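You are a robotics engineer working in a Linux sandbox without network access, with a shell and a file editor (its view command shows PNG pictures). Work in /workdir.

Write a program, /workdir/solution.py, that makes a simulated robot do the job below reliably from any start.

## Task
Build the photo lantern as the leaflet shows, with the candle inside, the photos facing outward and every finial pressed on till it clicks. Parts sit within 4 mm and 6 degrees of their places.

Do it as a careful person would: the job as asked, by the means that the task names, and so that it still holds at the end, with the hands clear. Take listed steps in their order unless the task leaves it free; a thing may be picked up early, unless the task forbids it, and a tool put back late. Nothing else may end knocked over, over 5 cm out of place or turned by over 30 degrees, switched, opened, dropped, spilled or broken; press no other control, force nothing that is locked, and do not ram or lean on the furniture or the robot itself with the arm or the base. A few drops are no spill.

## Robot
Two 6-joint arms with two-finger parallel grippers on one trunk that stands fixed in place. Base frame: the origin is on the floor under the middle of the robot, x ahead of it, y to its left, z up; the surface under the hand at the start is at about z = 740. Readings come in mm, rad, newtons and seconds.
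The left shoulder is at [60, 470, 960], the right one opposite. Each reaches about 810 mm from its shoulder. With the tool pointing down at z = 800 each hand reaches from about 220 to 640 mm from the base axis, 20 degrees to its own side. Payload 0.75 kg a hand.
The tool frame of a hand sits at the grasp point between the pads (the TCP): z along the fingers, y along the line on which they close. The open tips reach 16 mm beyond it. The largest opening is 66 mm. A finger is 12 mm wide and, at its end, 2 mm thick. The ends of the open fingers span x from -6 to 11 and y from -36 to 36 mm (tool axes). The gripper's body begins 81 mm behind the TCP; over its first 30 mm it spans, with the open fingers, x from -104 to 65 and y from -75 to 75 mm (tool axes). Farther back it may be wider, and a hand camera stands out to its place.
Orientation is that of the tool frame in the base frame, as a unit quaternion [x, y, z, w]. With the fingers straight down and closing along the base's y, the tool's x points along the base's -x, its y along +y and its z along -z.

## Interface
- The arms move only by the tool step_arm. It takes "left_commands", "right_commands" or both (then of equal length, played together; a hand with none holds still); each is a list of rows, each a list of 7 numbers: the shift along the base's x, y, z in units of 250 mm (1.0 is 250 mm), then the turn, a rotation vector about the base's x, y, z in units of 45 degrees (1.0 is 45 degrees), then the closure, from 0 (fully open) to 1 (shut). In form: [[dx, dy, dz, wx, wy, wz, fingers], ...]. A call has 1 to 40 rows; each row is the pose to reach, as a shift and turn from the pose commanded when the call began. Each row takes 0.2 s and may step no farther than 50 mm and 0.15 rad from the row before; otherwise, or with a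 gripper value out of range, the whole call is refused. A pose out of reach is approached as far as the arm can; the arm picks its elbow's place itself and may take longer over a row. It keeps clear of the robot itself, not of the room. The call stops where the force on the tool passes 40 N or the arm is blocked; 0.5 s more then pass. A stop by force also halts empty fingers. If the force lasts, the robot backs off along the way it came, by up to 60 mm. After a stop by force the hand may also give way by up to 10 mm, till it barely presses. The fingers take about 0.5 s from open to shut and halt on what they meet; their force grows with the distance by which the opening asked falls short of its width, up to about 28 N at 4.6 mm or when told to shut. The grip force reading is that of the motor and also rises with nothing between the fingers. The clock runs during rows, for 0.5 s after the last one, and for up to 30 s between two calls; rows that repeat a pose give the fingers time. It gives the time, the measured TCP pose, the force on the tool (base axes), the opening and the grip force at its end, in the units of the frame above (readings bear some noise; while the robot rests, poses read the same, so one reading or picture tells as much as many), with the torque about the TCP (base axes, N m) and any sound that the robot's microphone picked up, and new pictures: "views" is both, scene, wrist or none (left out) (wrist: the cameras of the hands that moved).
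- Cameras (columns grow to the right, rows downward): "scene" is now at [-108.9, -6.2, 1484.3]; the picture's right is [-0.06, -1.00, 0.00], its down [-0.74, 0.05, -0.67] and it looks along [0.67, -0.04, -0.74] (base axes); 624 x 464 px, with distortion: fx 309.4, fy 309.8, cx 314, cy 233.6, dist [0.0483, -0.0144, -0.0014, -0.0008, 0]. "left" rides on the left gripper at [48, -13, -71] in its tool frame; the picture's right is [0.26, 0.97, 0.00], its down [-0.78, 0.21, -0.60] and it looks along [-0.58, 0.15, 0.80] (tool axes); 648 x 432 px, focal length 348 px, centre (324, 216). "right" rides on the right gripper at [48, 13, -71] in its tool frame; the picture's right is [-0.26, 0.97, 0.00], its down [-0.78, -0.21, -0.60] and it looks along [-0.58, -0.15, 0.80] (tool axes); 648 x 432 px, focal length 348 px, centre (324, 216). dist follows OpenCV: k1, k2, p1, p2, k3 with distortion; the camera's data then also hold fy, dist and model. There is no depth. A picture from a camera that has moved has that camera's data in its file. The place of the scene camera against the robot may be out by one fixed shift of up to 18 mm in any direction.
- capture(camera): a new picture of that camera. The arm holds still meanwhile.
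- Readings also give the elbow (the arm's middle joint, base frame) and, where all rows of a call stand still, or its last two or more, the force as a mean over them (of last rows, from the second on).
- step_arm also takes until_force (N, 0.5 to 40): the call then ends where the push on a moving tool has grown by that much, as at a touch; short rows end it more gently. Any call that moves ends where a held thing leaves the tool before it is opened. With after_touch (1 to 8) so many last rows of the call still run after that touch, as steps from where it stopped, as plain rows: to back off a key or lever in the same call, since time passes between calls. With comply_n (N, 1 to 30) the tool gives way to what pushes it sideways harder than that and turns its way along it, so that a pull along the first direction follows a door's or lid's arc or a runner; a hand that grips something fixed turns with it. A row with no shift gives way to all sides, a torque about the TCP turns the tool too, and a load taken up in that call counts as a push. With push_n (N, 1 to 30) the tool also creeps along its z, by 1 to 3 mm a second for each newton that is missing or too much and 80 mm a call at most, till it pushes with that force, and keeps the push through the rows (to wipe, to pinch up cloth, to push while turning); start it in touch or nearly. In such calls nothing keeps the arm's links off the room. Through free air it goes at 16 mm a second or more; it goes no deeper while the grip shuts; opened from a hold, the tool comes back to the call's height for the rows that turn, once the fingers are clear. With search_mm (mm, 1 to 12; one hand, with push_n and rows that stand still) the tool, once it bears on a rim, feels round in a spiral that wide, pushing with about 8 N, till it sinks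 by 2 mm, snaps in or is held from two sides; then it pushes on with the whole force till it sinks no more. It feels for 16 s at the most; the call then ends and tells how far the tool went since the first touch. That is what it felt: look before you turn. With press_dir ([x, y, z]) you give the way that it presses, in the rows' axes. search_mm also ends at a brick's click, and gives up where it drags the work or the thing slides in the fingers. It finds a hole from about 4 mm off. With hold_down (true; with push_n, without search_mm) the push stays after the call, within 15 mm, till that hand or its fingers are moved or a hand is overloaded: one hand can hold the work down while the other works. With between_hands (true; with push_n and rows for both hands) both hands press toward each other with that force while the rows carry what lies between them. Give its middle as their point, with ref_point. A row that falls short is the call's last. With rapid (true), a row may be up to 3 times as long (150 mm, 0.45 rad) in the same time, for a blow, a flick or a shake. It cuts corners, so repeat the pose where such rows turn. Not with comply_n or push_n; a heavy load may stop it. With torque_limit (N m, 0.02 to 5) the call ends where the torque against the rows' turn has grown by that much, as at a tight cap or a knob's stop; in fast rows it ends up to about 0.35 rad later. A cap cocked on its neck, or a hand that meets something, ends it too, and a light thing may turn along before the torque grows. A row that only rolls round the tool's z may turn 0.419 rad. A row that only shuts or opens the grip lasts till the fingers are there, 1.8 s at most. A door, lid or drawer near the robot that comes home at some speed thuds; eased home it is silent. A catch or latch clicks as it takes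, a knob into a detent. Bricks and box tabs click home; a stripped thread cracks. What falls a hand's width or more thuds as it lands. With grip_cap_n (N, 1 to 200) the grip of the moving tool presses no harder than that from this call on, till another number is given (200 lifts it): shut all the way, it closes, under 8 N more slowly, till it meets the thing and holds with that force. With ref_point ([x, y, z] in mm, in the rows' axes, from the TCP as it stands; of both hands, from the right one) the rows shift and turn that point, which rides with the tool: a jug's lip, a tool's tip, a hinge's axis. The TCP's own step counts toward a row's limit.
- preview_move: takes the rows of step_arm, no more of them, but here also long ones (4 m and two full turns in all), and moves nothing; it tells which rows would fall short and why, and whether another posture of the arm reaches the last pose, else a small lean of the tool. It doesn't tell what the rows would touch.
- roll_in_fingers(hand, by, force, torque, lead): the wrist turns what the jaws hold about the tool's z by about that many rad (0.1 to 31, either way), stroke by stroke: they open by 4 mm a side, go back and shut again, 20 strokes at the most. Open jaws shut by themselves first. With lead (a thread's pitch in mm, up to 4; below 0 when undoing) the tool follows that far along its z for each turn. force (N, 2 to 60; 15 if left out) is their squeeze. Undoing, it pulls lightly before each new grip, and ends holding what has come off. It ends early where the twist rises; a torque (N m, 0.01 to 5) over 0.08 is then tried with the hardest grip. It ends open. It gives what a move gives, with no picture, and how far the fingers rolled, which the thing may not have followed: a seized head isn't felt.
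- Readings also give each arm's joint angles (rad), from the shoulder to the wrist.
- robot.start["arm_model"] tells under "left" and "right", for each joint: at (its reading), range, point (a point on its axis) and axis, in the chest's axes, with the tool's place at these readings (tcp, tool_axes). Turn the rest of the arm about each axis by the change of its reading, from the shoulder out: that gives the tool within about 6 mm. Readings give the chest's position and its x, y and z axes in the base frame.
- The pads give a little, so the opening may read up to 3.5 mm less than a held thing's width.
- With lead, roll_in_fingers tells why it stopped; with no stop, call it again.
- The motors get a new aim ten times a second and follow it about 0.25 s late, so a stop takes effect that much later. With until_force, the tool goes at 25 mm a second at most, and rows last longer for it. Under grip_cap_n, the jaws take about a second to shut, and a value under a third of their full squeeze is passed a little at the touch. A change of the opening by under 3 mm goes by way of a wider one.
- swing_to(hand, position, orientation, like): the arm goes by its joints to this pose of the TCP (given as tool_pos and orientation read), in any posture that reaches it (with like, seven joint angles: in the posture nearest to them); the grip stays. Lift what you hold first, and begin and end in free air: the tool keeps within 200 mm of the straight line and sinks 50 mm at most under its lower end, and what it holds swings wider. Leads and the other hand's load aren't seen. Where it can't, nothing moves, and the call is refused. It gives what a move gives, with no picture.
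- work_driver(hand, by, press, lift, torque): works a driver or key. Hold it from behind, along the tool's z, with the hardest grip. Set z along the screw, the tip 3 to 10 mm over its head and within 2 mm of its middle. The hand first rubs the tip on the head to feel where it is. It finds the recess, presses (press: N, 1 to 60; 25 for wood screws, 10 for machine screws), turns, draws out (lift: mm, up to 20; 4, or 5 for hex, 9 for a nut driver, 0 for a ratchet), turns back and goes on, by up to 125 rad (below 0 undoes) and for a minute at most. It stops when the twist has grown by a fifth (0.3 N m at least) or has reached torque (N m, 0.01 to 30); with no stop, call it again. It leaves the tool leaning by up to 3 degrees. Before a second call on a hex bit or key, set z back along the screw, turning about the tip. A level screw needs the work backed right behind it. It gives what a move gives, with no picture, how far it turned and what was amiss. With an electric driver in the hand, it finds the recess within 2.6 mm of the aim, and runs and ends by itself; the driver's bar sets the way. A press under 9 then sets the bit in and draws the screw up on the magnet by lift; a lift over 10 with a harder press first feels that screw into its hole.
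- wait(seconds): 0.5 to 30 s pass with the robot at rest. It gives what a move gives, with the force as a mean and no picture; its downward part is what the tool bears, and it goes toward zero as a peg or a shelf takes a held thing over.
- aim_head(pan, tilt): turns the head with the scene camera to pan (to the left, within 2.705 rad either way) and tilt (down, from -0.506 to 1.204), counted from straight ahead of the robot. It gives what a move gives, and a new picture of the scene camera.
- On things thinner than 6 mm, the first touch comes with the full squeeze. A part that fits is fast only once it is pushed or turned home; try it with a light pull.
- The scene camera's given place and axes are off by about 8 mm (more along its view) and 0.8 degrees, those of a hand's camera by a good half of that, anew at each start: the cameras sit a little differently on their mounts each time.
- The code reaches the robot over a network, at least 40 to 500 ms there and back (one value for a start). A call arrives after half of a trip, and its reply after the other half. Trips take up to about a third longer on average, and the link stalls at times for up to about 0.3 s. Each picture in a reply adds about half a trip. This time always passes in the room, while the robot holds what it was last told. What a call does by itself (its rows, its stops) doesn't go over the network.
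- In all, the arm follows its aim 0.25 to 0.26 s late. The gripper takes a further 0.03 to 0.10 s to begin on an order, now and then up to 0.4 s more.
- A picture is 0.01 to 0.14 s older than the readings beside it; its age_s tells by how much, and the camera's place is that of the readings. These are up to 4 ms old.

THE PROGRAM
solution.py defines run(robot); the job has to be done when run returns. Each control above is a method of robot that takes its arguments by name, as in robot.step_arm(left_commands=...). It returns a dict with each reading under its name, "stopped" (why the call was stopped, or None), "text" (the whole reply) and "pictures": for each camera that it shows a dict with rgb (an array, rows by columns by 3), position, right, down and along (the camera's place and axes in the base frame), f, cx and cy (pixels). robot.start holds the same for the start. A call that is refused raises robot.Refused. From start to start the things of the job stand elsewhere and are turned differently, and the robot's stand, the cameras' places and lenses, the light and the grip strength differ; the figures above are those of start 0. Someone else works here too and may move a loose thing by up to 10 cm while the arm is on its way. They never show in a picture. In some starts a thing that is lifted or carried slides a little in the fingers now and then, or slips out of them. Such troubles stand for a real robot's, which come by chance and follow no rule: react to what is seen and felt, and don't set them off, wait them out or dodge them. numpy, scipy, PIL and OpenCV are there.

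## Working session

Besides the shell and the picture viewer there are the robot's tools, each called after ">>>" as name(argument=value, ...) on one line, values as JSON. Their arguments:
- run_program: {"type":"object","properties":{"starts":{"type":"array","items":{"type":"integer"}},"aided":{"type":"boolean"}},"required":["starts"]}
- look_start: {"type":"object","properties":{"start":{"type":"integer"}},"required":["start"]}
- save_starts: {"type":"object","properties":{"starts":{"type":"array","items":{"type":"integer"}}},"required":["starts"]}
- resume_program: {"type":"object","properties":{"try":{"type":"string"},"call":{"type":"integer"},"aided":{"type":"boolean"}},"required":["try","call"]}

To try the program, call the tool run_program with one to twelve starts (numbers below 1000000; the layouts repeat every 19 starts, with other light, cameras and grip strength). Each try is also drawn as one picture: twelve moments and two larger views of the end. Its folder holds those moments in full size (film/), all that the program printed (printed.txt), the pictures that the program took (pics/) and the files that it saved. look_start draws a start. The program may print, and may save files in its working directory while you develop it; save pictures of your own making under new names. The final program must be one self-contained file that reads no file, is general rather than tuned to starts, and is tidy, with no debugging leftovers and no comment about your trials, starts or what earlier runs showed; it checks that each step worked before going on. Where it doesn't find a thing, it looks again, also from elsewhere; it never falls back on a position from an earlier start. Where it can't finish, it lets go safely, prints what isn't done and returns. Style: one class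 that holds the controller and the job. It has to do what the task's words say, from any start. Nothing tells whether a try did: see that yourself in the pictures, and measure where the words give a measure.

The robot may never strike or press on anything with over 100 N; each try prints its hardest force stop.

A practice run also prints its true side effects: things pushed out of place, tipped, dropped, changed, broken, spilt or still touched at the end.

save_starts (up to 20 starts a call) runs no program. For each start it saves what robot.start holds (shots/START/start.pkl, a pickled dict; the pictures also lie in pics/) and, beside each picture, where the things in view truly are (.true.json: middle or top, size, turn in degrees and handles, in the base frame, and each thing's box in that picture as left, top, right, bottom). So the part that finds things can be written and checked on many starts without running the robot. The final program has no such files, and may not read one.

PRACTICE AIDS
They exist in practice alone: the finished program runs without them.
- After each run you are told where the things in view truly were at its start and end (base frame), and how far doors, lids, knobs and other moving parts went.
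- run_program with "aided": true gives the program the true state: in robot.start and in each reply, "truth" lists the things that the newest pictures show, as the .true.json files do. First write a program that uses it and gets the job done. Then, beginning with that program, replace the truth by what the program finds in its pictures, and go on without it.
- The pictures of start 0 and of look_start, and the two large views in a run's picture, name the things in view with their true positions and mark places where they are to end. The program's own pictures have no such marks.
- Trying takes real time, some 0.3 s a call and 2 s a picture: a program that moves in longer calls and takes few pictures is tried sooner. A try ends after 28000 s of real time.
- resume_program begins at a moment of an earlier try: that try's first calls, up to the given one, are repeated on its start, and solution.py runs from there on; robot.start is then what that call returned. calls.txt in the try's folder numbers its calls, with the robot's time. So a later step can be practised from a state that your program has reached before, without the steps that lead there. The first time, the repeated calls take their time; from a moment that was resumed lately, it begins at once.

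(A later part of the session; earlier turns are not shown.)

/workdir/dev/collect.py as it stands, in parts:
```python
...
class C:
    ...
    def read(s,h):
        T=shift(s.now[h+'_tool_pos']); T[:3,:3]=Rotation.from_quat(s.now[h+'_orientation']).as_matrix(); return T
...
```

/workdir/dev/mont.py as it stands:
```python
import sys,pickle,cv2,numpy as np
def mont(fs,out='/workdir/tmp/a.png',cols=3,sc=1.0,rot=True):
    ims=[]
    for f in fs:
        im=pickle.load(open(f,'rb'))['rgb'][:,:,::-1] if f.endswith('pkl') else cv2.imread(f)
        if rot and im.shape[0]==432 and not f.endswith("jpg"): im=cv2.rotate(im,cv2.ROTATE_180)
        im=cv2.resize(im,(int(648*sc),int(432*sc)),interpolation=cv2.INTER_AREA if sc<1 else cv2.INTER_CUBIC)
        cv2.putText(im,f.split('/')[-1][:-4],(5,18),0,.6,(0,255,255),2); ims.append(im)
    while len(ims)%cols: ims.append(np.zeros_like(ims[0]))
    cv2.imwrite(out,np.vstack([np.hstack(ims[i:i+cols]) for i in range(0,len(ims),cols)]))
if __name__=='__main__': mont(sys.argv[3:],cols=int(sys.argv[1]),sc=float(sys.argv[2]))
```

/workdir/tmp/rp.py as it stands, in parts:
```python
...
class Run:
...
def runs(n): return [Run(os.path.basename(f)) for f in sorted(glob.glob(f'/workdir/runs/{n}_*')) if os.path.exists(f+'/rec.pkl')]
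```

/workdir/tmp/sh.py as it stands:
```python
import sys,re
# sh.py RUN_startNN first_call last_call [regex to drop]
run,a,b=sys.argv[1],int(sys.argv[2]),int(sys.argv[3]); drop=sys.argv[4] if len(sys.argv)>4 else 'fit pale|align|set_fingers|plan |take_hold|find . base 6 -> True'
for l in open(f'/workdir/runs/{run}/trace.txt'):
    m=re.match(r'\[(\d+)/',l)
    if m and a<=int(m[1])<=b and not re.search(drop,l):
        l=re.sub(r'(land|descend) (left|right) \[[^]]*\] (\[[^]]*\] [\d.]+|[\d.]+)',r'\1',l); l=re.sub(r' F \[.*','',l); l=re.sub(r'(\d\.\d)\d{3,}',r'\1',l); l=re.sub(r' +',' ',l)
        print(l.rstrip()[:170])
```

View /workdir/tmp/a.png

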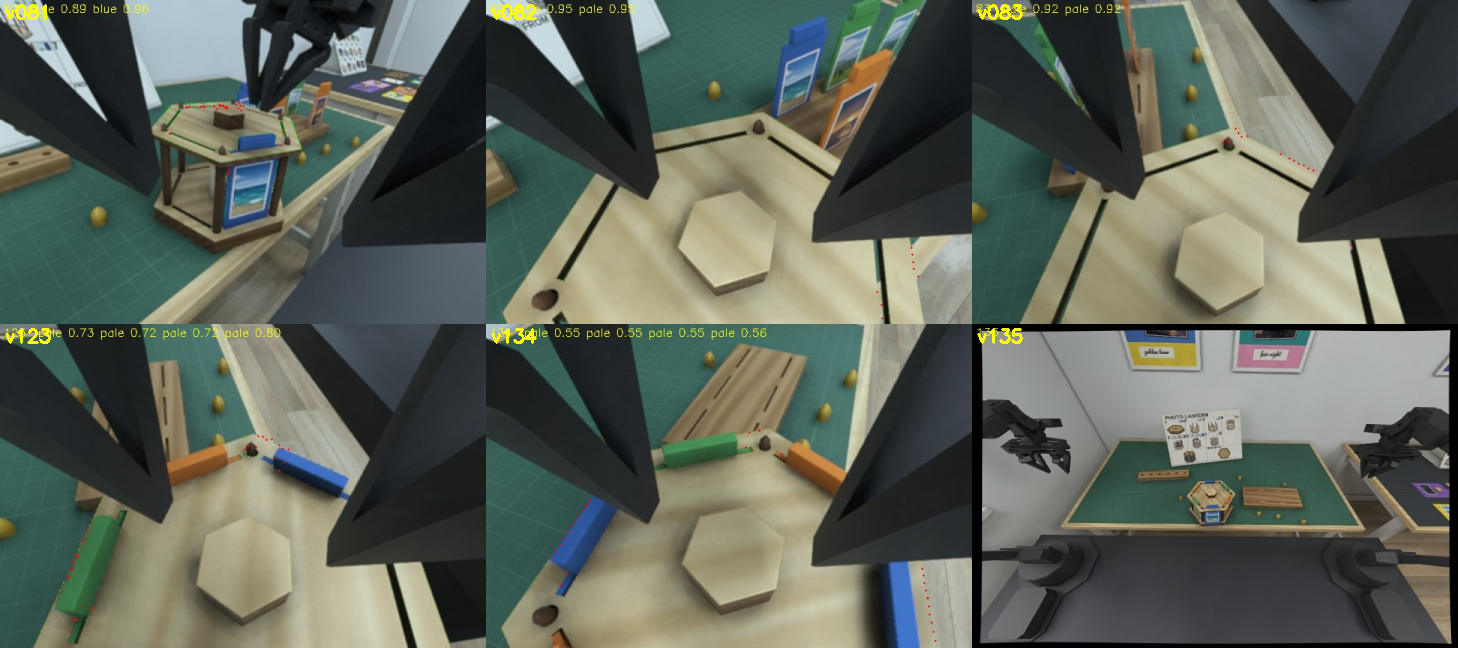

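```bash
cd /workdir && cat > tmp/t89.py <<'E'
exec(open('/workdir/tmp/rp.py').read())
allr=[]
for R in runs('018')+runs('019'):
    out=[]
    for i,r in enumerate(R.rec):
        if 'turn_lantern' in r['stack'] and 'relax' in r['stack'] and 'take_hold' not in r['stack']:
            k=i
            while 'set_fingers' not in R.rec[k]['stack']: k-=1
            z=[R.rec[j]['o']['left_tool_pos'][2] for j in (k,i-1,i,i+1)]
            d=np.array(z[1:])-z[0]; out.append('%.0f/%.0f/%.0f'%tuple(d)); allr.append(d)
    print(R.name[-2:],' '.join(out))
print(np.mean(allr,0),np.std(allr,0))
E
python3 tmp/t89.py; sed -n '/^def sag/,/^def slopes/p;/^def strain/,/^$/p' src/10_geometry.py
```

```text
65 -1/-0/0 2/2/2 1/1/1 1/1/1 0/0/-0 1/2/2
66 0/0/0 1/1/1 -0/0/1 -0/-1/-1 -2/-2/-2 -0/-0/-0 -2/-2/-1 0/1/1 -0/-0/-0 0/0/0
67 0/0/0 0/1/4 1/1/4 1/1/1 1/2/2 1/1/1
68 0/1/1 -1/-1/-1 0/0/0 -2/-2/-2 0/0/1 1/1/1 -1/-1/-1 1/0/2 0/1/2 -1/-1/1 -0/-0/-0
69 0/0/2 1/2/2 -0/-0/1 0/0/1 1/1/1 0/2/2 4/4/5 -1/2/3
70 
71 0/0/0 -0/-0/0 1/1/1 1/1/1 0/0/0 0/0/0 0/0/0
72 1/1/1 0/0/0 -2/-2/-3 0/0/0 -1/-1/-0 -0/-0/-0 -2/-2/-2 -0/-0/-0 0/0/0
73 0/0/0 -0/-0/-0 1/1/1 -0/-0/-0 -0/-0/-0 0/0/0 0/0/0
74 0/0/0 1/2/3 1/1/1 1/1/1 0/0/0 0/0/1 -0/-0/-0
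75 0/0/1 0/0/0 1/1/1 -0/-0/-0 1/1/1 -0/-0/-0 0/0/1
81 
00 -1/-1/-1 -1/-1/-1 -1/-1/-2 -1/-1/-3 -1/-1/-2 -1/-1/-1
76 0/0/0 1/1/2 1/1/1 1/2/2 -0/-0/-0 1/1/1 0/0/3
77 0/0/1 1/1/1 1/1/1 -1/-1/-1 0/0/1 1/1/1 -0/-0/-1
78 0/1/1 1/1/1 1/1/1 0/0/0 0/0/0 -1/-1/-1
79 0/0/0 1/1/1 1/1/1 0/0/1 1/1/0 1/1/1 0/0/0
80 0/0/0 1/1/1 0/0/0 0/0/1 -0/-0/-0 1/0/1
82 0/0/0 0/0/1 1/1/1 -0/0/1 2/2/4 -0/1/4
83 -0/-0/-0 0/-0/-0 1/2/2 -0/2/4 0/0/0 1/2/2 -1/-0/-0
84 0/0/1 1/1/1 0/0/1 1/2/2 0/0/0 0/0/0
88 -0/-0/-0 1/6/9 1/1/1 1/1/4 -1/-1/-1 -0/-0/-0 -0/-0/-0 0/1/3 -1/-0/0 0/1/1
89 0/0/1 0/0/1 1/1/1 0/0/0 -0/-0/0 -0/-0/-0
90 -0/-0/0 1/1/1 -1/-1/-1 1/1/1 0/0/0 0/0/0 -0/-0/-0
[0.2  0.35 0.64] [0.81 0.95 1.41]
def sag(q):
    """By how much each joint's order must lead it: to bear the arm's weight, and to overcome its friction."""
    upper, fore = UPPER_ARM * np.sin(q[1] + ELBOW_SET) / FOREARM, np.sin(q[1] + q[2])
    ahead, aside, _ = (turn_y(q[1] + q[2]) @ turn_z(q[3]) @ turn_y(q[4]))[:3, 2]
    weight = [0, -15.5 * upper - 12.2 * fore - 3.7 * ahead, -9.2 * fore, 7.3 * aside, -10 * ahead, 0]
    friction = [5.0, max(4.0, 10.7 + 9.2 * (upper + fore - 1.5)), 6.2, 0.6, 0.4, 5.6]
    return np.array(weight) / 1000, np.array(friction) / 1000


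def slopes(hand, q, point):
def strain(hand, q, point, force):
    """By how much each joint's order must lead it for a point of the tool to push with a force."""
    return force @ slopes(hand, q, point) / JOINT_STIFFNESS
```

```bash
cd /workdir && python3 tmp/sh.py 019_start83 895 920 'plan .*finial [12456]|fit pale' | cut -c1-190 | grep -v "None$"; python3 - <<'E'
exec(open('/workdir/tmp/rp.py').read())
R=Run('019_start83')
for i in range(895,920):
    r=R.rec[i]; t=r['o'].get('truth')
    if t and r['name']=='capture': print(i+1,r['pic'],r['k'],[(e['centre'],e['tilt']) for e in t if 'finial' in e['name'] and e['centre'][1]<-400])
E
python3 dev/mont.py 3 0.75 runs/019_start83/v174.jpg runs/019_start83/v175.jpg runs/019_start83/v177.jpg
```

```text
[895/174] travel right [ 474.1 -561.1 776.3] -> [-1.9 0.1 -0. 0.2 0.3 -0. ]
[896/174] glide right [ 476. -561.2 759.8] 3 [0. 0. 0.] -> [ 0.1 0.9 -0.5 -0.1 -0.1 0.1]
[896/174] push_home right [ 470. -560. 740.] 0 -> False -0.9 5
[896/174] let_go right
[898/174] set_fingers right 27 -> 26.9
[899/174] glide right [ 475.5 -561.6 800.4] 14 -> [-0.4 0.3 1.3 -0.1 -0.5 0. ]
[899/174] STEP set_finial clock 2191.2 real 2062
[899/174] set_finial
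[899/174] plan . finial 3 . [418.6 84.1 870.5] -> ('right', np.float64(9.52), 'tilt 46', array([-0.1, 1.1, 0.9, -0.3, 1.9, 2.8]), array([ 0.8, 1.1, 0.6, 0.8, 1.3, -1.4]))
[899/174] plan . finial 3 . [418.6 84.1 870.5] . 35 -> ('right', np.float64(9.52), 'tilt 46', array([-0.1, 1.1, 0.9, -0.3, 1.9, 2.8]), array([ 0.8, 1.1, 0.6, 0.8, 1.3, -1
[899/174] pick finial 3 . 35
[899/174] take_hold finial 3 .
[900/174] set_fingers right 30 -> 29.6
[902/174] travel right [ 479. -559.5 800.7] -> [-2.3 2.2 -3.4 0.1 -0.8 -0. ]
[903/175] fit gold share 0.84 n 42 [ 0.6 -0.1 0.4 -0. -0. 0. ] at [ 474.4 -561.5 740.4]
[903/175] find . finial 3 10 -> True
[904/175] glide right [ 481.6 -559.6 761.1] 14 -> [-2.4 0.9 -3.4 0.3 -0.5 0.3]
[906/175] align right [ 481.6 -559.6 761.1] 1.8 0.0 2 -> [-3.9 0.4 -2.3 0.2 0.6 -0.1]
[908/175] set_fingers right 0 -> 0.0
[909/175] set_fingers right 30 -> 29.8
[910/175] glide right [ 486.1 -560. 803.4] -> [-2.3 0. -0.8 -0.2 0.6 -0.3]
[910/175] TROUBLE RuntimeError('the fingers missed the finial 3') ['set_finial', 'fetch', 'pick', 'take_hold']
[910/175] STEP recover clock 2217.5 real 2079
[910/175] recover
[913/175] travel right [ 300. -470. 1080.] -> [-0.8 -0.1 -0.5 -0.2 -0.1 0.3]
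[914/176] survey -> [('base', 'pale', [369.0, 19.0]), ('top', 'pale', [369.0, 19.0]), ('candle', 'white', [369.0, 19.0]), ('leaflet', 'white', [703.0, -151.0]), ('pillar 
[914/176] STEP set_finial clock 2228.7 real 2086
[914/176] set_finial
[914/176] plan . finial 3 . [418.6 84.1 870.5] -> ('right', np.float64(10.12), 'tilt 46', array([-0.3, 0.8, 1.7, 0.4, 1.4, -2.9]), array([ 0.8, 1.1, 0.6, 0.8, 1.3, -1.4])
[914/176] plan . finial 3 . [418.6 84.1 870.5] . 35 -> ('right', np.float64(10.12), 'tilt 46', array([-0.3, 0.8, 1.7, 0.4, 1.4, -2.9]), array([ 0.8, 1.1, 0.6, 0.8, 1.3, -
[914/176] locate right finial 3
[915/176] set_fingers right 66.0 -> 65.9
[916/176] travel right [ 342. -479.6 835.9] -> [-0.9 0.4 -0.6 -0.1 -0.1 0.1]
[917/177] fit gold share 0.40 n 18 [-0.7 0.5 0.3 -0. 0. 0. ] at [ 372.7 -490.5 740.3]
[917/177] find . finial 3 36 -> False
[917/177] fit gold share 0.40 n 18 [-0.7 0.5 0.3 -0. 0. 0. ] at [ 372.7 -490.5 740.3]
[917/177] find . finial 3 110 -> False
[918/177] travel right [ 347.4 -469.6 835.9] -> [ 0.8 -0.2 0.4 -0.4 -0. 0. ]
[919/178] fit gold share 0.24 n 11 [ 0.7 -1.3 -0.2 0. -0. 0. ] at [ 372. -494.3 739.8]
[919/178] find . finial 3 36 -> False
[919/178] fit gold share 0.24 n 11 [ 0.7 -1.3 -0.2 0. -0. 0. ] at [ 372. -494.3 739.8]
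[919/178] find . finial 3 110 -> False
[919/178] TROUBLE RuntimeError('the finial 3 is not where it was') ['set_finial', 'fetch', 'ready', 'locate']
[919/178] STEP recover clock 2240.5 real 2094
[919/178] recover
903 175 {'camera': 'right'} []
914 176 {'camera': 'scene'} []
917 177 {'camera': 'right'} []
919 178 {'camera': 'right'} []
```

View /workdir/tmp/a.png

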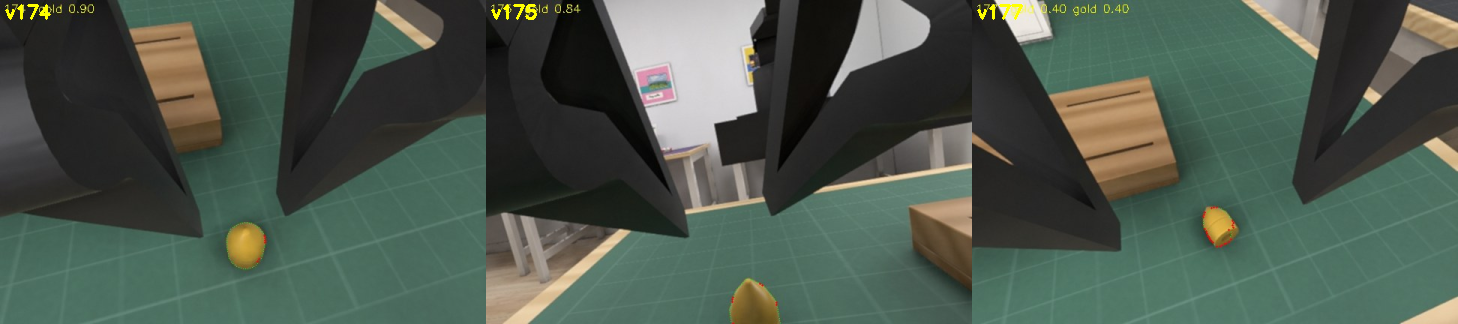

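```bash
cd /workdir && wc -l src/* && cat src/60_job*
```

```text
   167 src/10_geometry.py
   117 src/20_parts.py
   413 src/30_vision.py
   349 src/40_control.py
   266 src/50_looking.py
   623 src/60_job.py
     4 src/90_main.py
  1939 total

    # ------------------------------------------------------------ handling

    def above(self, part, grasp):
        """By how much a hand must rise from a grasp to be clear of the part."""
        return max(40.0, part.model.height - carry(inverse(grasp), 16 * UP)[2] + 8)

    def take_hold(self, part, plan):
        """Looks at a part from just above and grips it."""
        arm, grip = plan.arm, plan.grip
        self.make_way(arm)
        self.set_fingers(arm, grip.opening)
        self.travel(arm, raised(plan.tool, self.above(part, plan.grasp)))
        if not self.find(self.snap(arm), part, 10):
            raise RuntimeError(f"the {part.name} is not where it was")
        goal = nearest(tool_poses(part, part.pose, plan.grasp), plan.tool)
        self.glide(arm, goal, 14)
        self.align(arm, goal, 1.8, 1.2 * DEG, 2)
        self.relax(arm)
        self.set_fingers(arm, 0)
        tool = tool_of(arm)
        if not -3.5 < arm.opening - grip.width < 1.5:
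            self.set_fingers(arm, grip.opening)
            self.glide(arm, raised(tool, self.above(part, plan.grasp)))
            raise RuntimeError(f"the fingers missed the {part.name}")
        return nudged(plan.grasp, gap(plan.grasp, inverse(tool) @ goal @ plan.grasp) * (1, 0, 1, 0, 1, 0))

    def pick(self, part, plan, lift):
        """Grips a part and lifts it along its own axis."""
        part.grasp, part.origin = self.take_hold(part, plan), (part.holder, part.pose)
        plan.arm.held, part.grip, part.end, part.holder, part.clicked = part, plan.grip, plan.end, None, False
        self.glide(plan.arm, shift(part.pose[:3, 2] * lift) @ tool_of(plan.arm), 10, GENTLY)

    def ready(self, part, grip, goal, arms=None, extra=(), lift=25.0):
        """Plans how to take a part, once the arm that is to do it has seen it."""
        for _ in range(3):
            plan = self.plan(arms or [arm for arm in self.arms if arm.calibrated], part, grip, goal, extra, lift)
            target = self.top if part.holder is self.base and self.top.holder else part.holder or part
            if plan and target.seen_by == plan.arm.name:
                return plan
            arm = plan.arm if plan else min(arms or self.arms, key=lambda arm: apart(shoulder(arm.name), place(part.pose)))
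            if not plan and target.seen_by:
                break
            self.locate(arm, target)
        return None

    def fetch(self, parts, seats, grip, arms, room, lift=35):
        """Picks up one of some parts that can be brought to one of some seats, with room to rise over it.

        One that has missed its seat comes first.
        """
        for arm in self.arms:
            if arm.held:
                return arm
        astray = [(part, part.goal) for part in self.family(self.base)[1:] if not self.is_home(part)]
        for part, seat in astray or product(parts, seats):
            plan = self.ready(part, grip, self.expected(self.base) @ seat, arms, (), room)
            if plan:
                part.goal = seat
                self.pick(part, plan, lift)
                return plan.arm
        raise RuntimeError("the next part can't be brought to its place")

    def holding_at(self, arm, pose):
        """The tool pose, nearest to the planned one, that puts the held part at a pose."""
        return nearest(tool_poses(arm.held, pose, arm.held.grasp), arm.held.end)

    def bring(self, arm, goal, height, plate):
        """Carries the held part to where the hand's camera sees its goal, and its foot against a plain ground."""
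        part, tool = arm.held, self.holding_at(arm, raised(goal, height))
        ahead, eye = -level(yaw(tool)), place(tool @ MOUNTS[arm.name]) - place(tool @ part.grasp)
        short = np.clip((eye[2] + 20) * np.tan(np.pi - lean(tool) + 14 * DEG) + eye @ ahead, 20, 130)
        effort, ground = self.judge(arm, part.grip.width, lift=0), self.ground(8)
        edges, options = carry(plate.pose, plate.model.rims[:, 0]), []
        for back, side, up in product((0, 12, 24, -12), (0, 12, -12, 24, -24), (0, 25, 60, 110)):
            pose = shift(-ahead * (short + back) + np.cross(UP, ahead) * side + up * UP) @ tool
            foot = place(pose @ part.grasp)
            plain = np.linalg.norm(edges - (foot - eye * (foot[2] - edges[0, 2]) / eye[2]), axis=1).min()
            cost = effort(pose) + max(0, 14 - plain) / 4 + np.linalg.norm([back, side, up]) / 30
            options.append((cost if headroom(ground, carry(pose @ part.grasp, bulk(part.model))) > 8 else np.inf, pose))
        poses = [pose for cost, pose in sorted(options, key=lambda option: option[0]) if cost < np.inf]
        for _ in range(3):
            self.travel(arm, poses[0] if poses else tool)
            view = self.snap(arm)
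            held = self.see_held(arm, view) and (part not in self.pillars or self.see_foot(arm, view))
            if (self.find(view, plate, 6) or self.find(view, plate, 30)) and held:
                return
            poses = [pose for pose in poses if np.linalg.norm(place(pose) - place(poses[0])) > 28]
        if not held:
            raise RuntimeError(f"the {part.name} is not seen in the fingers")
        self.locate(arm, plate)

    def hover(self, arm, pose, angle):
        """Brings the held part near a pose, and to within an angle of its attitude."""
        goal = self.holding_at(arm, pose)
        rise = tool_of(arm)[2, 3] - goal[2, 3]
        if rise > 25:
            self.travel(arm, goal)
        else:
            self.glide(arm, goal, 14)
        self.align(arm, goal, 3.5, angle)

    def sink_in(self, arm, plate, depth, doubt, catch, angle, taps):
        """Brings the held part upright over its seat and feels for the way in, which begins depth above the seat.

        Taps that miss can swivel the part in the fingers, so it is measured anew after a few of them.
        """
        part, chance = arm.held, odds(*doubt)
        for _ in range(9 // taps):
            self.bring(arm, self.expected(self.base) @ part.goal, depth + 20, plate)
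            self.hover(arm, raised(levelled(self.base.pose) @ part.goal, depth + 8), angle)
            self.find(self.snap(arm), plate, 6)
            mouth = shift(carry(self.base.pose @ part.goal, depth * UP)) @ turn_z(yaw(tool_of(arm)))
            if self.feel_for(arm, place(part.grasp), mouth, chance, catch, 5, min(depth / 2, 5), taps):
                return
            self.glide(arm, raised(tool_of(arm), 15), 8, GENTLY)
        if part not in self.pillars:
            self.put_back(arm)
        raise RuntimeError(f"the {part.name} did not go in")

    def push_home(self, arm, goal, force):
        """Moves the held part straight down to its goal, stirs it if it sticks, and presses till it clicks or up to a force."""
        part = arm.held
        end = raised(tool_of(arm), goal[2, 3] - part.pose[2, 3] - 1.5)
        self.glide(arm, end, 3, GENTLY)
        for radius in (1.5, 3.0):
            if part.pose[2, 3] - goal[2, 3] > 3.5 and not part.clicked:
                self.stir(arm, end, radius)
        for push in range(2, force + 1, 2):
            if not part.clicked:
                self.drive(arm, [joints_for(arm, end)] * 3, -push * UP)

    def make_sure(self, arm):
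        """Checks that the held pillar stands upright in its hole, so that it can be let go.

        One that looks amiss is lifted off, unless the base comes along and so shows that it is in after all.
        """
        pillar, goal, tool, view = arm.held, self.base.pose @ arm.held.goal, tool_of(arm), self.snap(arm)
        view.hidden = cover(view, [carry(goal, lathe([(14, 0), (14, HOLE_DEPTH + 8)]))], 0)
        if self.see_held(arm, view):
            miss = gap(goal, pillar.pose)
            if np.hypot(*miss[3:5]) > 8 * DEG or miss[2] > HOLE_DEPTH - 5:
                self.glide(arm, raised(tool, 24), 8, GENTLY)
                if self.find(self.snap(arm), self.base, 4):
                    raise RuntimeError(f"the {pillar.name} is not in its hole")
                self.glide(arm, tool, 4, GENTLY)

    def let_go(self, arm):
        """Opens the fingers on a part that stands on the table or in its seat in the lantern, and lifts them off."""
        part, lift = arm.held, self.above(arm.held, arm.held.grasp)
        self.relax(arm)
        arm.held, part.grasp = None, None
        if part.goal is not None:
            part.holder, part.seat = self.base, part.goal
        part.pose = self.expected(part)
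        self.set_fingers(arm, part.grip.opening - 3)
        self.glide(arm, raised(tool_of(arm), lift), 14)

    def seat(self, arm, force):
        """Pushes the held part home, lets go and looks; one that is in line but too high is gripped and pushed again."""
        part = arm.held
        for more in (0, 4, 8):
            self.push_home(arm, self.base.pose @ part.goal, force + more)
            if part in self.pillars:
                self.make_sure(arm)
            self.let_go(arm)
            self.inspect(arm, part)
            if self.is_home(part):
                return
            plan = self.plan([arm], part, part.grip, self.base.pose @ part.goal, lift=0)
            if more == 8 or not plan or part not in (*self.pillars, *self.finials) or apart(place(part.seat), place(part.goal)) > 4:
                raise RuntimeError(f"the {part.name} does not sit right")
            self.pick(part, plan, 0)

    def put_back(self, arm):
        """Sets the held part down where it was taken from; a threaded slide is left where it is."""
        part, (holder, pose) = arm.held, arm.held.origin
        if not self.is_threaded(part):
            self.travel(arm, self.holding_at(arm, raised(pose, 25)))
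            self.push_home(arm, pose, 0)
        part.goal = None
        self.let_go(arm)
        part.holder, part.pose = holder, pose

    def put_aside(self, part, grip, keep_out, taker=None):
        """Moves a small part to a free spot outside some solids, where the same arm or another one takes it easily."""
        plan = self.ready(part, grip, None)
        if plan is None:
            raise RuntimeError(f"the {part.name} is out of reach")
        arm, taker = plan.arm, taker or plan.arm
        solids = [footprint(corners) for corners in self.solids([part]) + keep_out]
        effort = self.judge(taker, grip.opening, [part], keep_out[:1])
        spots = [np.array([x, y, TABLE]) for x in np.arange(260, 640, 15.0) for y in np.arange(-620, 621, 15.0)]
        costs = [(2 * max(0, 75 + max(inside(corners, spot) for corners in solids)) + 4 * max(0, 35 - inside(self.mat, spot))
                  + max(abs(apart(shoulder(user.name), spot) - 420) for user in (arm, taker)) / 4
                  + apart(spot, place(part.pose)) / 20, *spot) for spot in spots]
        for _, *spot in sorted(costs)[:1200:4]:
            handy = any(self.easiest(effort, part, shift(spot), grasp_of(grip, tilt))[0] < np.inf for tilt in grip.tilts)
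            plan = handy and self.plan([arm], part, grip, shift(spot), keep_out[:1])
            if plan:
                part.goal = None
                self.pick(part, plan, 30)
                self.travel(arm, self.holding_at(arm, raised(shift(spot), 15)))
                self.push_home(arm, shift(spot), 0)
                return self.let_go(arm)
        raise RuntimeError(f"there is no room for the {part.name}")

    # ------------------------------------------------------------ the base

    def get_bearings(self):
        """Finds the parts, and learns the arms' errors on the two plates."""
        self.survey()
        missing = [part.name for part in self.parts if part.pose is None and part not in (self.candle, *self.finials)]
        if missing:
            raise RuntimeError("not found: " + ", ".join(missing))
        plates = (self.top, self.base)
        rough = [place(plate.pose) for plate in plates]
        self.learn_arm(self.left, self.top, 4)
        for arm in self.arms:
            self.learn_arm(arm, self.base, 5)
        offsets = [(place(plate.pose) - spot) * (1, 1, 0) for plate, spot in zip(plates, rough) if plate.seen_by]
        if not offsets:
            raise RuntimeError("the hands' cameras found neither plate")
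        self.scene_shift += np.mean(offsets, 0)
        self.mat += np.mean(offsets, 0)
        for part in self.parts:
            if part.pose is not None and not part.seen_by and not part.holder:
                self.settle(part, shift(np.mean(offsets, 0)) @ part.pose)
        for arm, rack in ((self.right, self.slide_rack), (self.left, self.pillar_rack)):
            if arm.calibrated:
                self.locate(arm, rack)
        self.search(self.candle)
        self.oriented = True

    def work_way(self):
        """The way along which the base can be slid to where both arms work best on it."""
        start = place(self.base.pose)
        small = [part for part in (self.candle, *self.finials) if part.pose is not None]
        large = [footprint(corners) for corners in self.solids([self.base, *small, *self.pillars, *self.slides])]

        def room(spot):
            return -max(inside(corners, spot) for corners in large)

        def way_to(spot, bend):
            via = (start + spot) / 2 + bend * np.cross(UP, spot - start)
            return np.concatenate([np.linspace(start, via, 5), np.linspace(via, spot, 5)[1:]])

        def spot_cost(spot):
            left, right = (apart(shoulder(hand), spot) for hand in SIDE)
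            return (2 * max(0, left - 555) + max(0, right - 570) + 0.05 * (left + right) + 0.6 * max(0, 160 - room(spot))
                    + 20 * max(0, 120 - room(spot)) + 20 * max(0, 75 - inside(self.mat, spot)) + 0.03 * apart(start, spot)
                    + 8 * sum(apart(place(part.pose), spot) < 160 for part in small))

        spots = sorted((np.array([x, y, TABLE]) for x in np.arange(340, 540, 8.0) for y in np.arange(-100, 220, 8.0)), key=spot_cost)
        ways = [(spot_cost(spot) + 10 * abs(bend) + 20 * max(0, min(122, room(start)) - min(map(room, way_to(spot, bend)[1:-1]))),
                 way_to(spot, bend)) for spot in spots[:250] for bend in (0, 0.15, -0.15, 0.3, -0.3)]
        return min(ways, key=lambda entry: entry[0])[1]

    def bring_base(self):
        """Slides the base to where both arms reach it, once the small parts are out of its way."""
        self.search(self.candle)
        way = self.work_way()
        lantern = LANTERN + way[-1]
        swept = np.concatenate([lathe([(PLATE_RADIUS + 8, 1)]) + spot for spot in way])
        for part, grip in [(self.candle, CANDLE_GRIP)] + [(finial, FINIAL_GRIP) for finial in self.finials]:
            if part.pose is not None and (inside(footprint(swept), place(part.pose)) > -grip.width / 2 - 8 or (
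                    apart(place(part.pose), way[-1]) < 200 and not self.plan(self.arms, part, grip, None, [lantern]))):
< truncated lines 277-373 >
...              for tools in zip(*(tool_poses(self.top, top @ turn_z(angle * share), grasp) for share in (0, 0.5, 1))):
                    cost = max(map(effort, tools)) + tilt / 12
                    plans.append(SimpleNamespace(cost=cost, arm=arm, grasp=grasp, tool=tools[0], grip=KNOB_GRIP))
            plan = min(plans, key=lambda plan: plan.cost)
            if plan.cost == np.inf:
                raise RuntimeError("the lantern's knob is out of reach")
            self.take_hold(self.top, plan)
            top, start, slack = levelled(self.top.pose), tool_of(arm), np.sign(angle) * 5 * DEG
            drift = np.clip((self.work_spot - place(top)) * (1, 1, 0), -4 * abs(angle), 4 * abs(angle))
            self.glide(arm, shift(drift) @ top @ turn_z(angle + slack) @ inverse(top) @ start, 16, -2.5 * UP)
            self.relax(arm)
            self.settle(self.top, levelled(tool_of(arm) @ inverse(start) @ top) @ turn_z(-slack))
            self.set_fingers(arm, KNOB_GRIP.opening)
            self.glide(arm, raised(tool_of(arm), 45), 14)
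            if not self.find(self.snap(arm), self.top, 12):
                self.locate(arm, self.top)
        raise RuntimeError("the lantern does not turn")

    def turn_back(self):
        self.turn_lantern(self.first_heading)

    def take_post(self, seat):
        """Puts the left hand's camera where it sees the face of a slide that the right hand brings to a seat."""
        goal, grasp = self.expected(self.base) @ seat, self.right.held.grasp
        hand = carry(goal @ inverse(grasp), self.body(self.right))
        poses = self.viewpoints(self.left, self.base, (350, 380, 410), (25, 18, 32), (15, 0, 30, -15), (0,), 30, place(goal), [hand + 130 * UP])
        if not poses:
            raise RuntimeError("the left hand finds no place to watch from")
        self.set_fingers(self.left, OPENING)
        self.travel(self.left, poses[0])

    def watch(self, slide, plate):
        """The left camera's view of a slide at the lantern, set right by one of the plates."""
        view, tool = self.snap(self.left), tool_of(self.right)
        view.hidden = cover(view, [carry(tool, finger(self.right.opening, side)) for side in (1, -1)], 4)
        found = find_plate(view, plate.model, plate.pose, spread([5, 5, 3], [0.6, 0.6, 1.5]), self.blind(view, plate))
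        if found.share > 0.65 and found.count >= 25:
            view.pose = plate.pose @ inverse(found.pose) @ view.pose
        ledge = carry(self.base.pose @ slide.goal @ shift(0, -8, SLIDE_BODY), block(100, 16, -TOP_HEIGHT, 0))
        view.hidden = cover(view, [ledge], 0)
        return view

    def check_slide(self, slide):
        """Sees from the left hand's post whether a slide has sunk into the base's slot."""
        view, goal, slot = self.watch(slide, self.top), self.base.pose @ slide.goal, shift(0, 0, SLIDE_BODY)
        view.hidden = cover(view, [carry(goal, block(80, 12, 0, SLOT_DEPTH + 8))], 0)
        poses = [goal @ slot @ turn_y(swivel * DEG) @ shift(0, 0, lift) @ inverse(slot) for swivel in range(-6, 7) for lift in range(10)]
        start = best_match(view, alone(slide.model), np.array(poses), None, 3)[0]
        found = fit(view, slide.model, goal, spread([1, 0.5, 5], [1.5, 3, 0.7], goal, -SLIDE_BODY * UP), None, start)
        if found.share < 0.6:
            return self.inspect(self.right, slide)
        miss = gap(goal, found.pose)
        self.note_seat(slide, found.pose, miss[2] < 3.5 and np.hypot(*miss[3:5]) < 2 * DEG)

    def is_threaded(self, part):
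        """Whether a part is a slide that hangs in the top's slot."""
        if part not in self.slides or part.goal is None:
            return False
        pose = inverse(self.base.pose @ part.goal) @ part.pose
        return pose[2, 3] < SLIDE_BODY - 5 and np.hypot(*carry(pose, (SLIDE_BODY - pose[2, 3]) * UP)[:2]) < 15

    def thread_slide(self, arm):
        """Puts the held slide into the top's slot: first the near corner, then the rest of its foot."""
        slide, corner, slant, chance = arm.held, shift(SLIDE_WIDTH / 2, 0, 0), turn_y(5 * DEG), odds(0.5, 0.5)
        for _ in range(5):
            self.bring(arm, self.expected(self.base) @ slide.goal, SLIDE_BODY + 22, self.top)
            mouth = raised(levelled(self.base.pose) @ slide.goal, SLIDE_BODY) @ shift(SLOT_LENGTH / 2 - 3.5, 0, 0)
            self.hover(arm, raised(mouth, 8) @ slant @ inverse(corner), 0.7 * DEG)
            view = self.snap(arm)
            self.find(view, self.top, 6)
            if not self.see_held(arm, self.watch(slide, self.top), view):
                continue
            mouth = raised(levelled(self.base.pose) @ slide.goal, SLIDE_BODY) @ shift(SLOT_LENGTH / 2 - 3.5, 0, 0)
            if self.feel_for(arm, place(slide.grasp @ corner), mouth, chance, (2.5, 0.65), 4, 2, 3):
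                attitude = shift(-place(slide.pose @ corner)) @ tool_of(arm)
                path = [joints_for(arm, shift(carry(mouth, (along, 0, -down))) @ attitude)
                        for along, down in ((1.5, 3.5), (3, 3.5), (4, 3.5), (4.5, 4), (4.5, 5), (4.5, 7), (4.5, 9), (4, 11), (3.5, 13), (3.5, 13))]
                self.drive(arm, path, GENTLY)
                if carry(inverse(mouth), place(slide.pose @ corner))[2] < -8.5:
                    return
            self.glide(arm, raised(tool_of(arm), 25), 8, GENTLY)
        raise RuntimeError(f"the {slide.name} did not go into the top's slot")

    def lower_slide(self, arm):
        """Lowers the threaded slide between the pillars till its foot is just over the base's slot; returns that pose."""
        slide = arm.held
        mouth = levelled(self.base.pose @ slide.goal, self.base.pose[2, 3] + BASE_HEIGHT)
        if slide.pose[2, 3] > mouth[2, 3] + 85:
            self.glide(arm, self.holding_at(arm, raised(mouth, 85)), 5, GENTLY)
        self.glide(arm, self.holding_at(arm, raised(mouth, max(self.shortfall(arm), 1) + 5)), 8, GENTLY)
        doubt = spread([1.5, 0.5, 1.5], [slide.grip.rock / 2, 1.5, 0.5], slide.pose, (slide.pose[2, 3] - self.top.pose[2, 3]) * UP)
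        found = fit(self.watch(slide, self.base), slide.model, slide.pose, doubt)
        if found.share > 0.45:
            slide.pose, slide.grasp = found.pose, inverse(tool_of(arm)) @ found.pose
        return mouth

    def shortfall(self, arm):
        """How high over the base the held slide's foot must stay, for the fingertips to keep off the top."""
        tips = carry(inverse(arm.held.grasp), finger(arm.opening, 1))[:, 2].min()
        return max(-SLOT_DEPTH, SLIDE_BODY - SLOT_DEPTH - tips + 2)

    def drop_slide(self, arm):
        """Lets the slide go just over the base's slot, as the fingers that reach down over its tab can't follow it."""
        slide, mouth = arm.held, self.lower_slide(arm)
        for slack in (0.4, 0.5, 0.6, 0.8, 1.0, 1.2):
            miss = carry(inverse(mouth), self.land(arm, place(slide.grasp), place(mouth) + max(self.shortfall(arm), 1) * UP, 0))
            if abs(miss[0]) < 1.3 * slack and abs(miss[1]) < 1.3 * slack:
                break
        self.let_go(arm)

    def guide_slide(self, arm):
        """Feels for the base's slot with a slide that is held by the end of its tab, and seats it."""
        slide, chance = arm.held, odds(0.4, 0.7)
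        for _ in range(5):
            mouth = self.lower_slide(arm)
            if self.feel_for(arm, place(slide.grasp), mouth, chance, (0.9, 1.4), 4, 2, 3, 0):
                self.push_home(arm, raised(mouth, self.shortfall(arm)), 0)
                return self.let_go(arm)
            self.glide(arm, self.holding_at(arm, raised(mouth, 20)), 8, GENTLY)
        raise RuntimeError(f"the {slide.name} did not go into the base's slot")

    def set_slide(self):
        """Turns the next seat to the side where the right hand holds a slide with its photo outward, and drops one in.

        A slide that stands in the lantern but not in the base's slot is taken again, and guided in.
        """
        arm, centre = self.right, place(self.base.pose)
        count = sum(map(self.is_home, self.slides))
        astray = [slide for slide in self.slides if slide is arm.held or (slide.holder is self.base and not self.is_home(slide))]
        seat = astray[0].goal if astray else SLIDE_SEATS[(round((np.pi - self.first_heading) / SIXTH - 0.5) + count) % 6]
        if not self.is_threaded(arm.held):
            ahead = bearing("right", centre) + np.arcsin(SLOT_CIRCLE / apart(shoulder("right"), centre))
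            self.turn_lantern(ahead + np.pi - yaw(seat))
        slides = [slide for slide in self.family(self.slide_rack)[1:] if slide.model.colour == SLIDE_ORDER[count]]
        slides.sort(key=lambda slide: slide.seat[1, 3])
        if astray:
            self.fetch(astray[:1], [seat], TAB_GRIP, [arm], 25, 11)
        else:
            self.fetch(slides, [seat], SLIDE_GRIP, [arm], SLIDE_BODY + 12)
        self.take_post(seat)
        if not self.is_threaded(arm.held):
            self.thread_slide(arm)
        slide = arm.held
        if self.shortfall(arm) > -2.5:
            self.drop_slide(arm)
        else:
            self.guide_slide(arm)
        self.check_slide(slide)

    # ------------------------------------------------------------ finials

    def next_finial(self, loose):
        """The finial and the free pin to go on with, and the effort: the pins hardest to reach come first."""
        def remoteness(seat):
            return max(apart(shoulder(arm.name), place(self.base.pose @ seat)) for arm in self.arms)

        options = []
        for seat in sorted(self.free_seats(FINIAL_SEATS, self.right), key=remoteness, reverse=True):
            plans = [self.plan(self.arms, finial, FINIAL_GRIP, self.expected(self.base) @ seat, lift=35) for finial in loose]
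            options += [(plan.cost if plan else np.inf, finial, seat) for plan, finial in zip(plans, loose)]
            if min(option[0] for option in options) < 5.5:
                break
        return min(options, key=lambda option: option[0])

    def set_finial(self):
        """Presses a finial onto a free pin till it clicks; one that stands far off is first brought nearer."""
        loose = [part for part in self.finials if not self.is_home(part)]
        if any(part.pose is None for part in loose):
            self.survey()
        if all(part.pose is None for part in loose):
            self.search(loose[0])
        loose, seat = [part for part in loose if part.pose is not None], None
        if all(part.grasp is None and part.holder is None for part in loose):
            effort, finial, seat = self.next_finial(loose)
            if effort > 5.5 and finial.spot < (3 if effort == np.inf else 1):
                taker = self.nearest_arm(self.base.pose @ seat)
                self.put_aside(finial, FINIAL_GRIP, [LANTERN + place(self.base.pose)], taker if effort == np.inf else None)
                finial.spot += 1
                return
            loose = [finial]
        arm = self.fetch(loose, [seat], FINIAL_GRIP, None, 35)
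        self.sink_in(arm, self.top, PILLAR_LENGTH - PILLAR_SHOULDER - TOP_HEIGHT, (0.8, 0.8), (1.8, 1.8), 1.2 * DEG, 3)
        self.seat(arm, 10)

    def fasten_finial(self):
        """Presses the finials that stand highest on their pins again, one by one, till one of them clicks."""
        count, heights = self.snapped, []
        for finial in self.finials:
            plan = self.plan(self.arms, finial, FINIAL_GRIP, finial.pose, lift=0)
            if plan:
                self.make_way(plan.arm)
                self.travel(plan.arm, raised(plan.tool, 40))
                heights.append((self.inspect(plan.arm, finial), finial, plan))
        for force in (10, 16):
            for _, finial, plan in sorted(heights, key=lambda entry: -entry[0]):
                if not self.is_home(finial) or self.snapped > count:
                    return
                self.pick(finial, plan, 0)
                self.seat(plan.arm, force)
        if self.snapped <= count:
            raise RuntimeError("no finial clicks")

    # ------------------------------------------------------------ the whole job

    def recover(self):
        """Gets the hands clear and finds out anew where things are; a threaded slide is not pulled out."""
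        for arm in self.arms:
            if not arm.parked:
                self.relax(arm)
            if arm.held and arm.held.goal is None:
                self.put_back(arm)
        if self.is_threaded(self.right.held):
            return
        self.survey()
        for part in self.parts:
            part.seen_by = None
        for part in self.family(self.base)[1:]:
            if not self.is_home(part):
                arm = self.nearest_arm(part.pose)
                self.locate(arm, self.top if self.is_home(self.top) else self.base)
                self.inspect(arm, part)

    def steps_left(self):
        """What is still to do, in the leaflet's order, each with the step that takes it further."""
        def astray(*parts):
            return sum(not self.is_home(part) for part in parts)

        turned = self.first_heading is not None and abs(wrap(yaw(self.base.pose) - self.first_heading)) > 7 * DEG
        loose = 6 - astray(*self.finials) - self.snapped
        steps = [(not self.oriented, "finding the parts", self.get_bearings),
                 (self.work_spot is None, "placing the base", self.bring_base),
                 (astray(*self.pillars), f"{astray(*self.pillars)} of the pillars", self.set_pillar),
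                 (astray(self.candle), "the candle", self.set_candle),
                 (astray(self.top), "the top", self.set_top),
                 (astray(*self.slides), f"{astray(*self.slides)} of the slides", self.set_slide),
                 (turned and astray(*self.finials) == 6, "turning the lantern back", self.turn_back),
                 (astray(*self.finials), f"{astray(*self.finials)} of the finials", self.set_finial),
                 (loose > 0, f"clicking {loose} of the finials on", self.fasten_finial)]
        return [(what, step) for due, what, step in steps if due]

    def attempt(self, step, *arguments):
        """Runs a step and tells whether it got through."""
        try:
            step(*arguments)
        except Exception as trouble:
            print(f"Trouble: {trouble}")
            return False
        return True

    def build(self):
        troubles = 0
        while self.steps_left() and troubles < 6:
            worked = (not troubles or self.attempt(self.recover)) and self.attempt(self.steps_left()[0][1])
            troubles = 0 if worked else troubles + 1
        for arm in self.arms:
            if arm.held and not self.attempt(self.put_back, arm):
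                self.attempt(self.set_fingers, arm, OPENING)
            self.attempt(self.park, arm)
        left = [what for what, _ in self.steps_left()]
        print("Not done: " + ", ".join(left) if left else "The lantern is built.")
```

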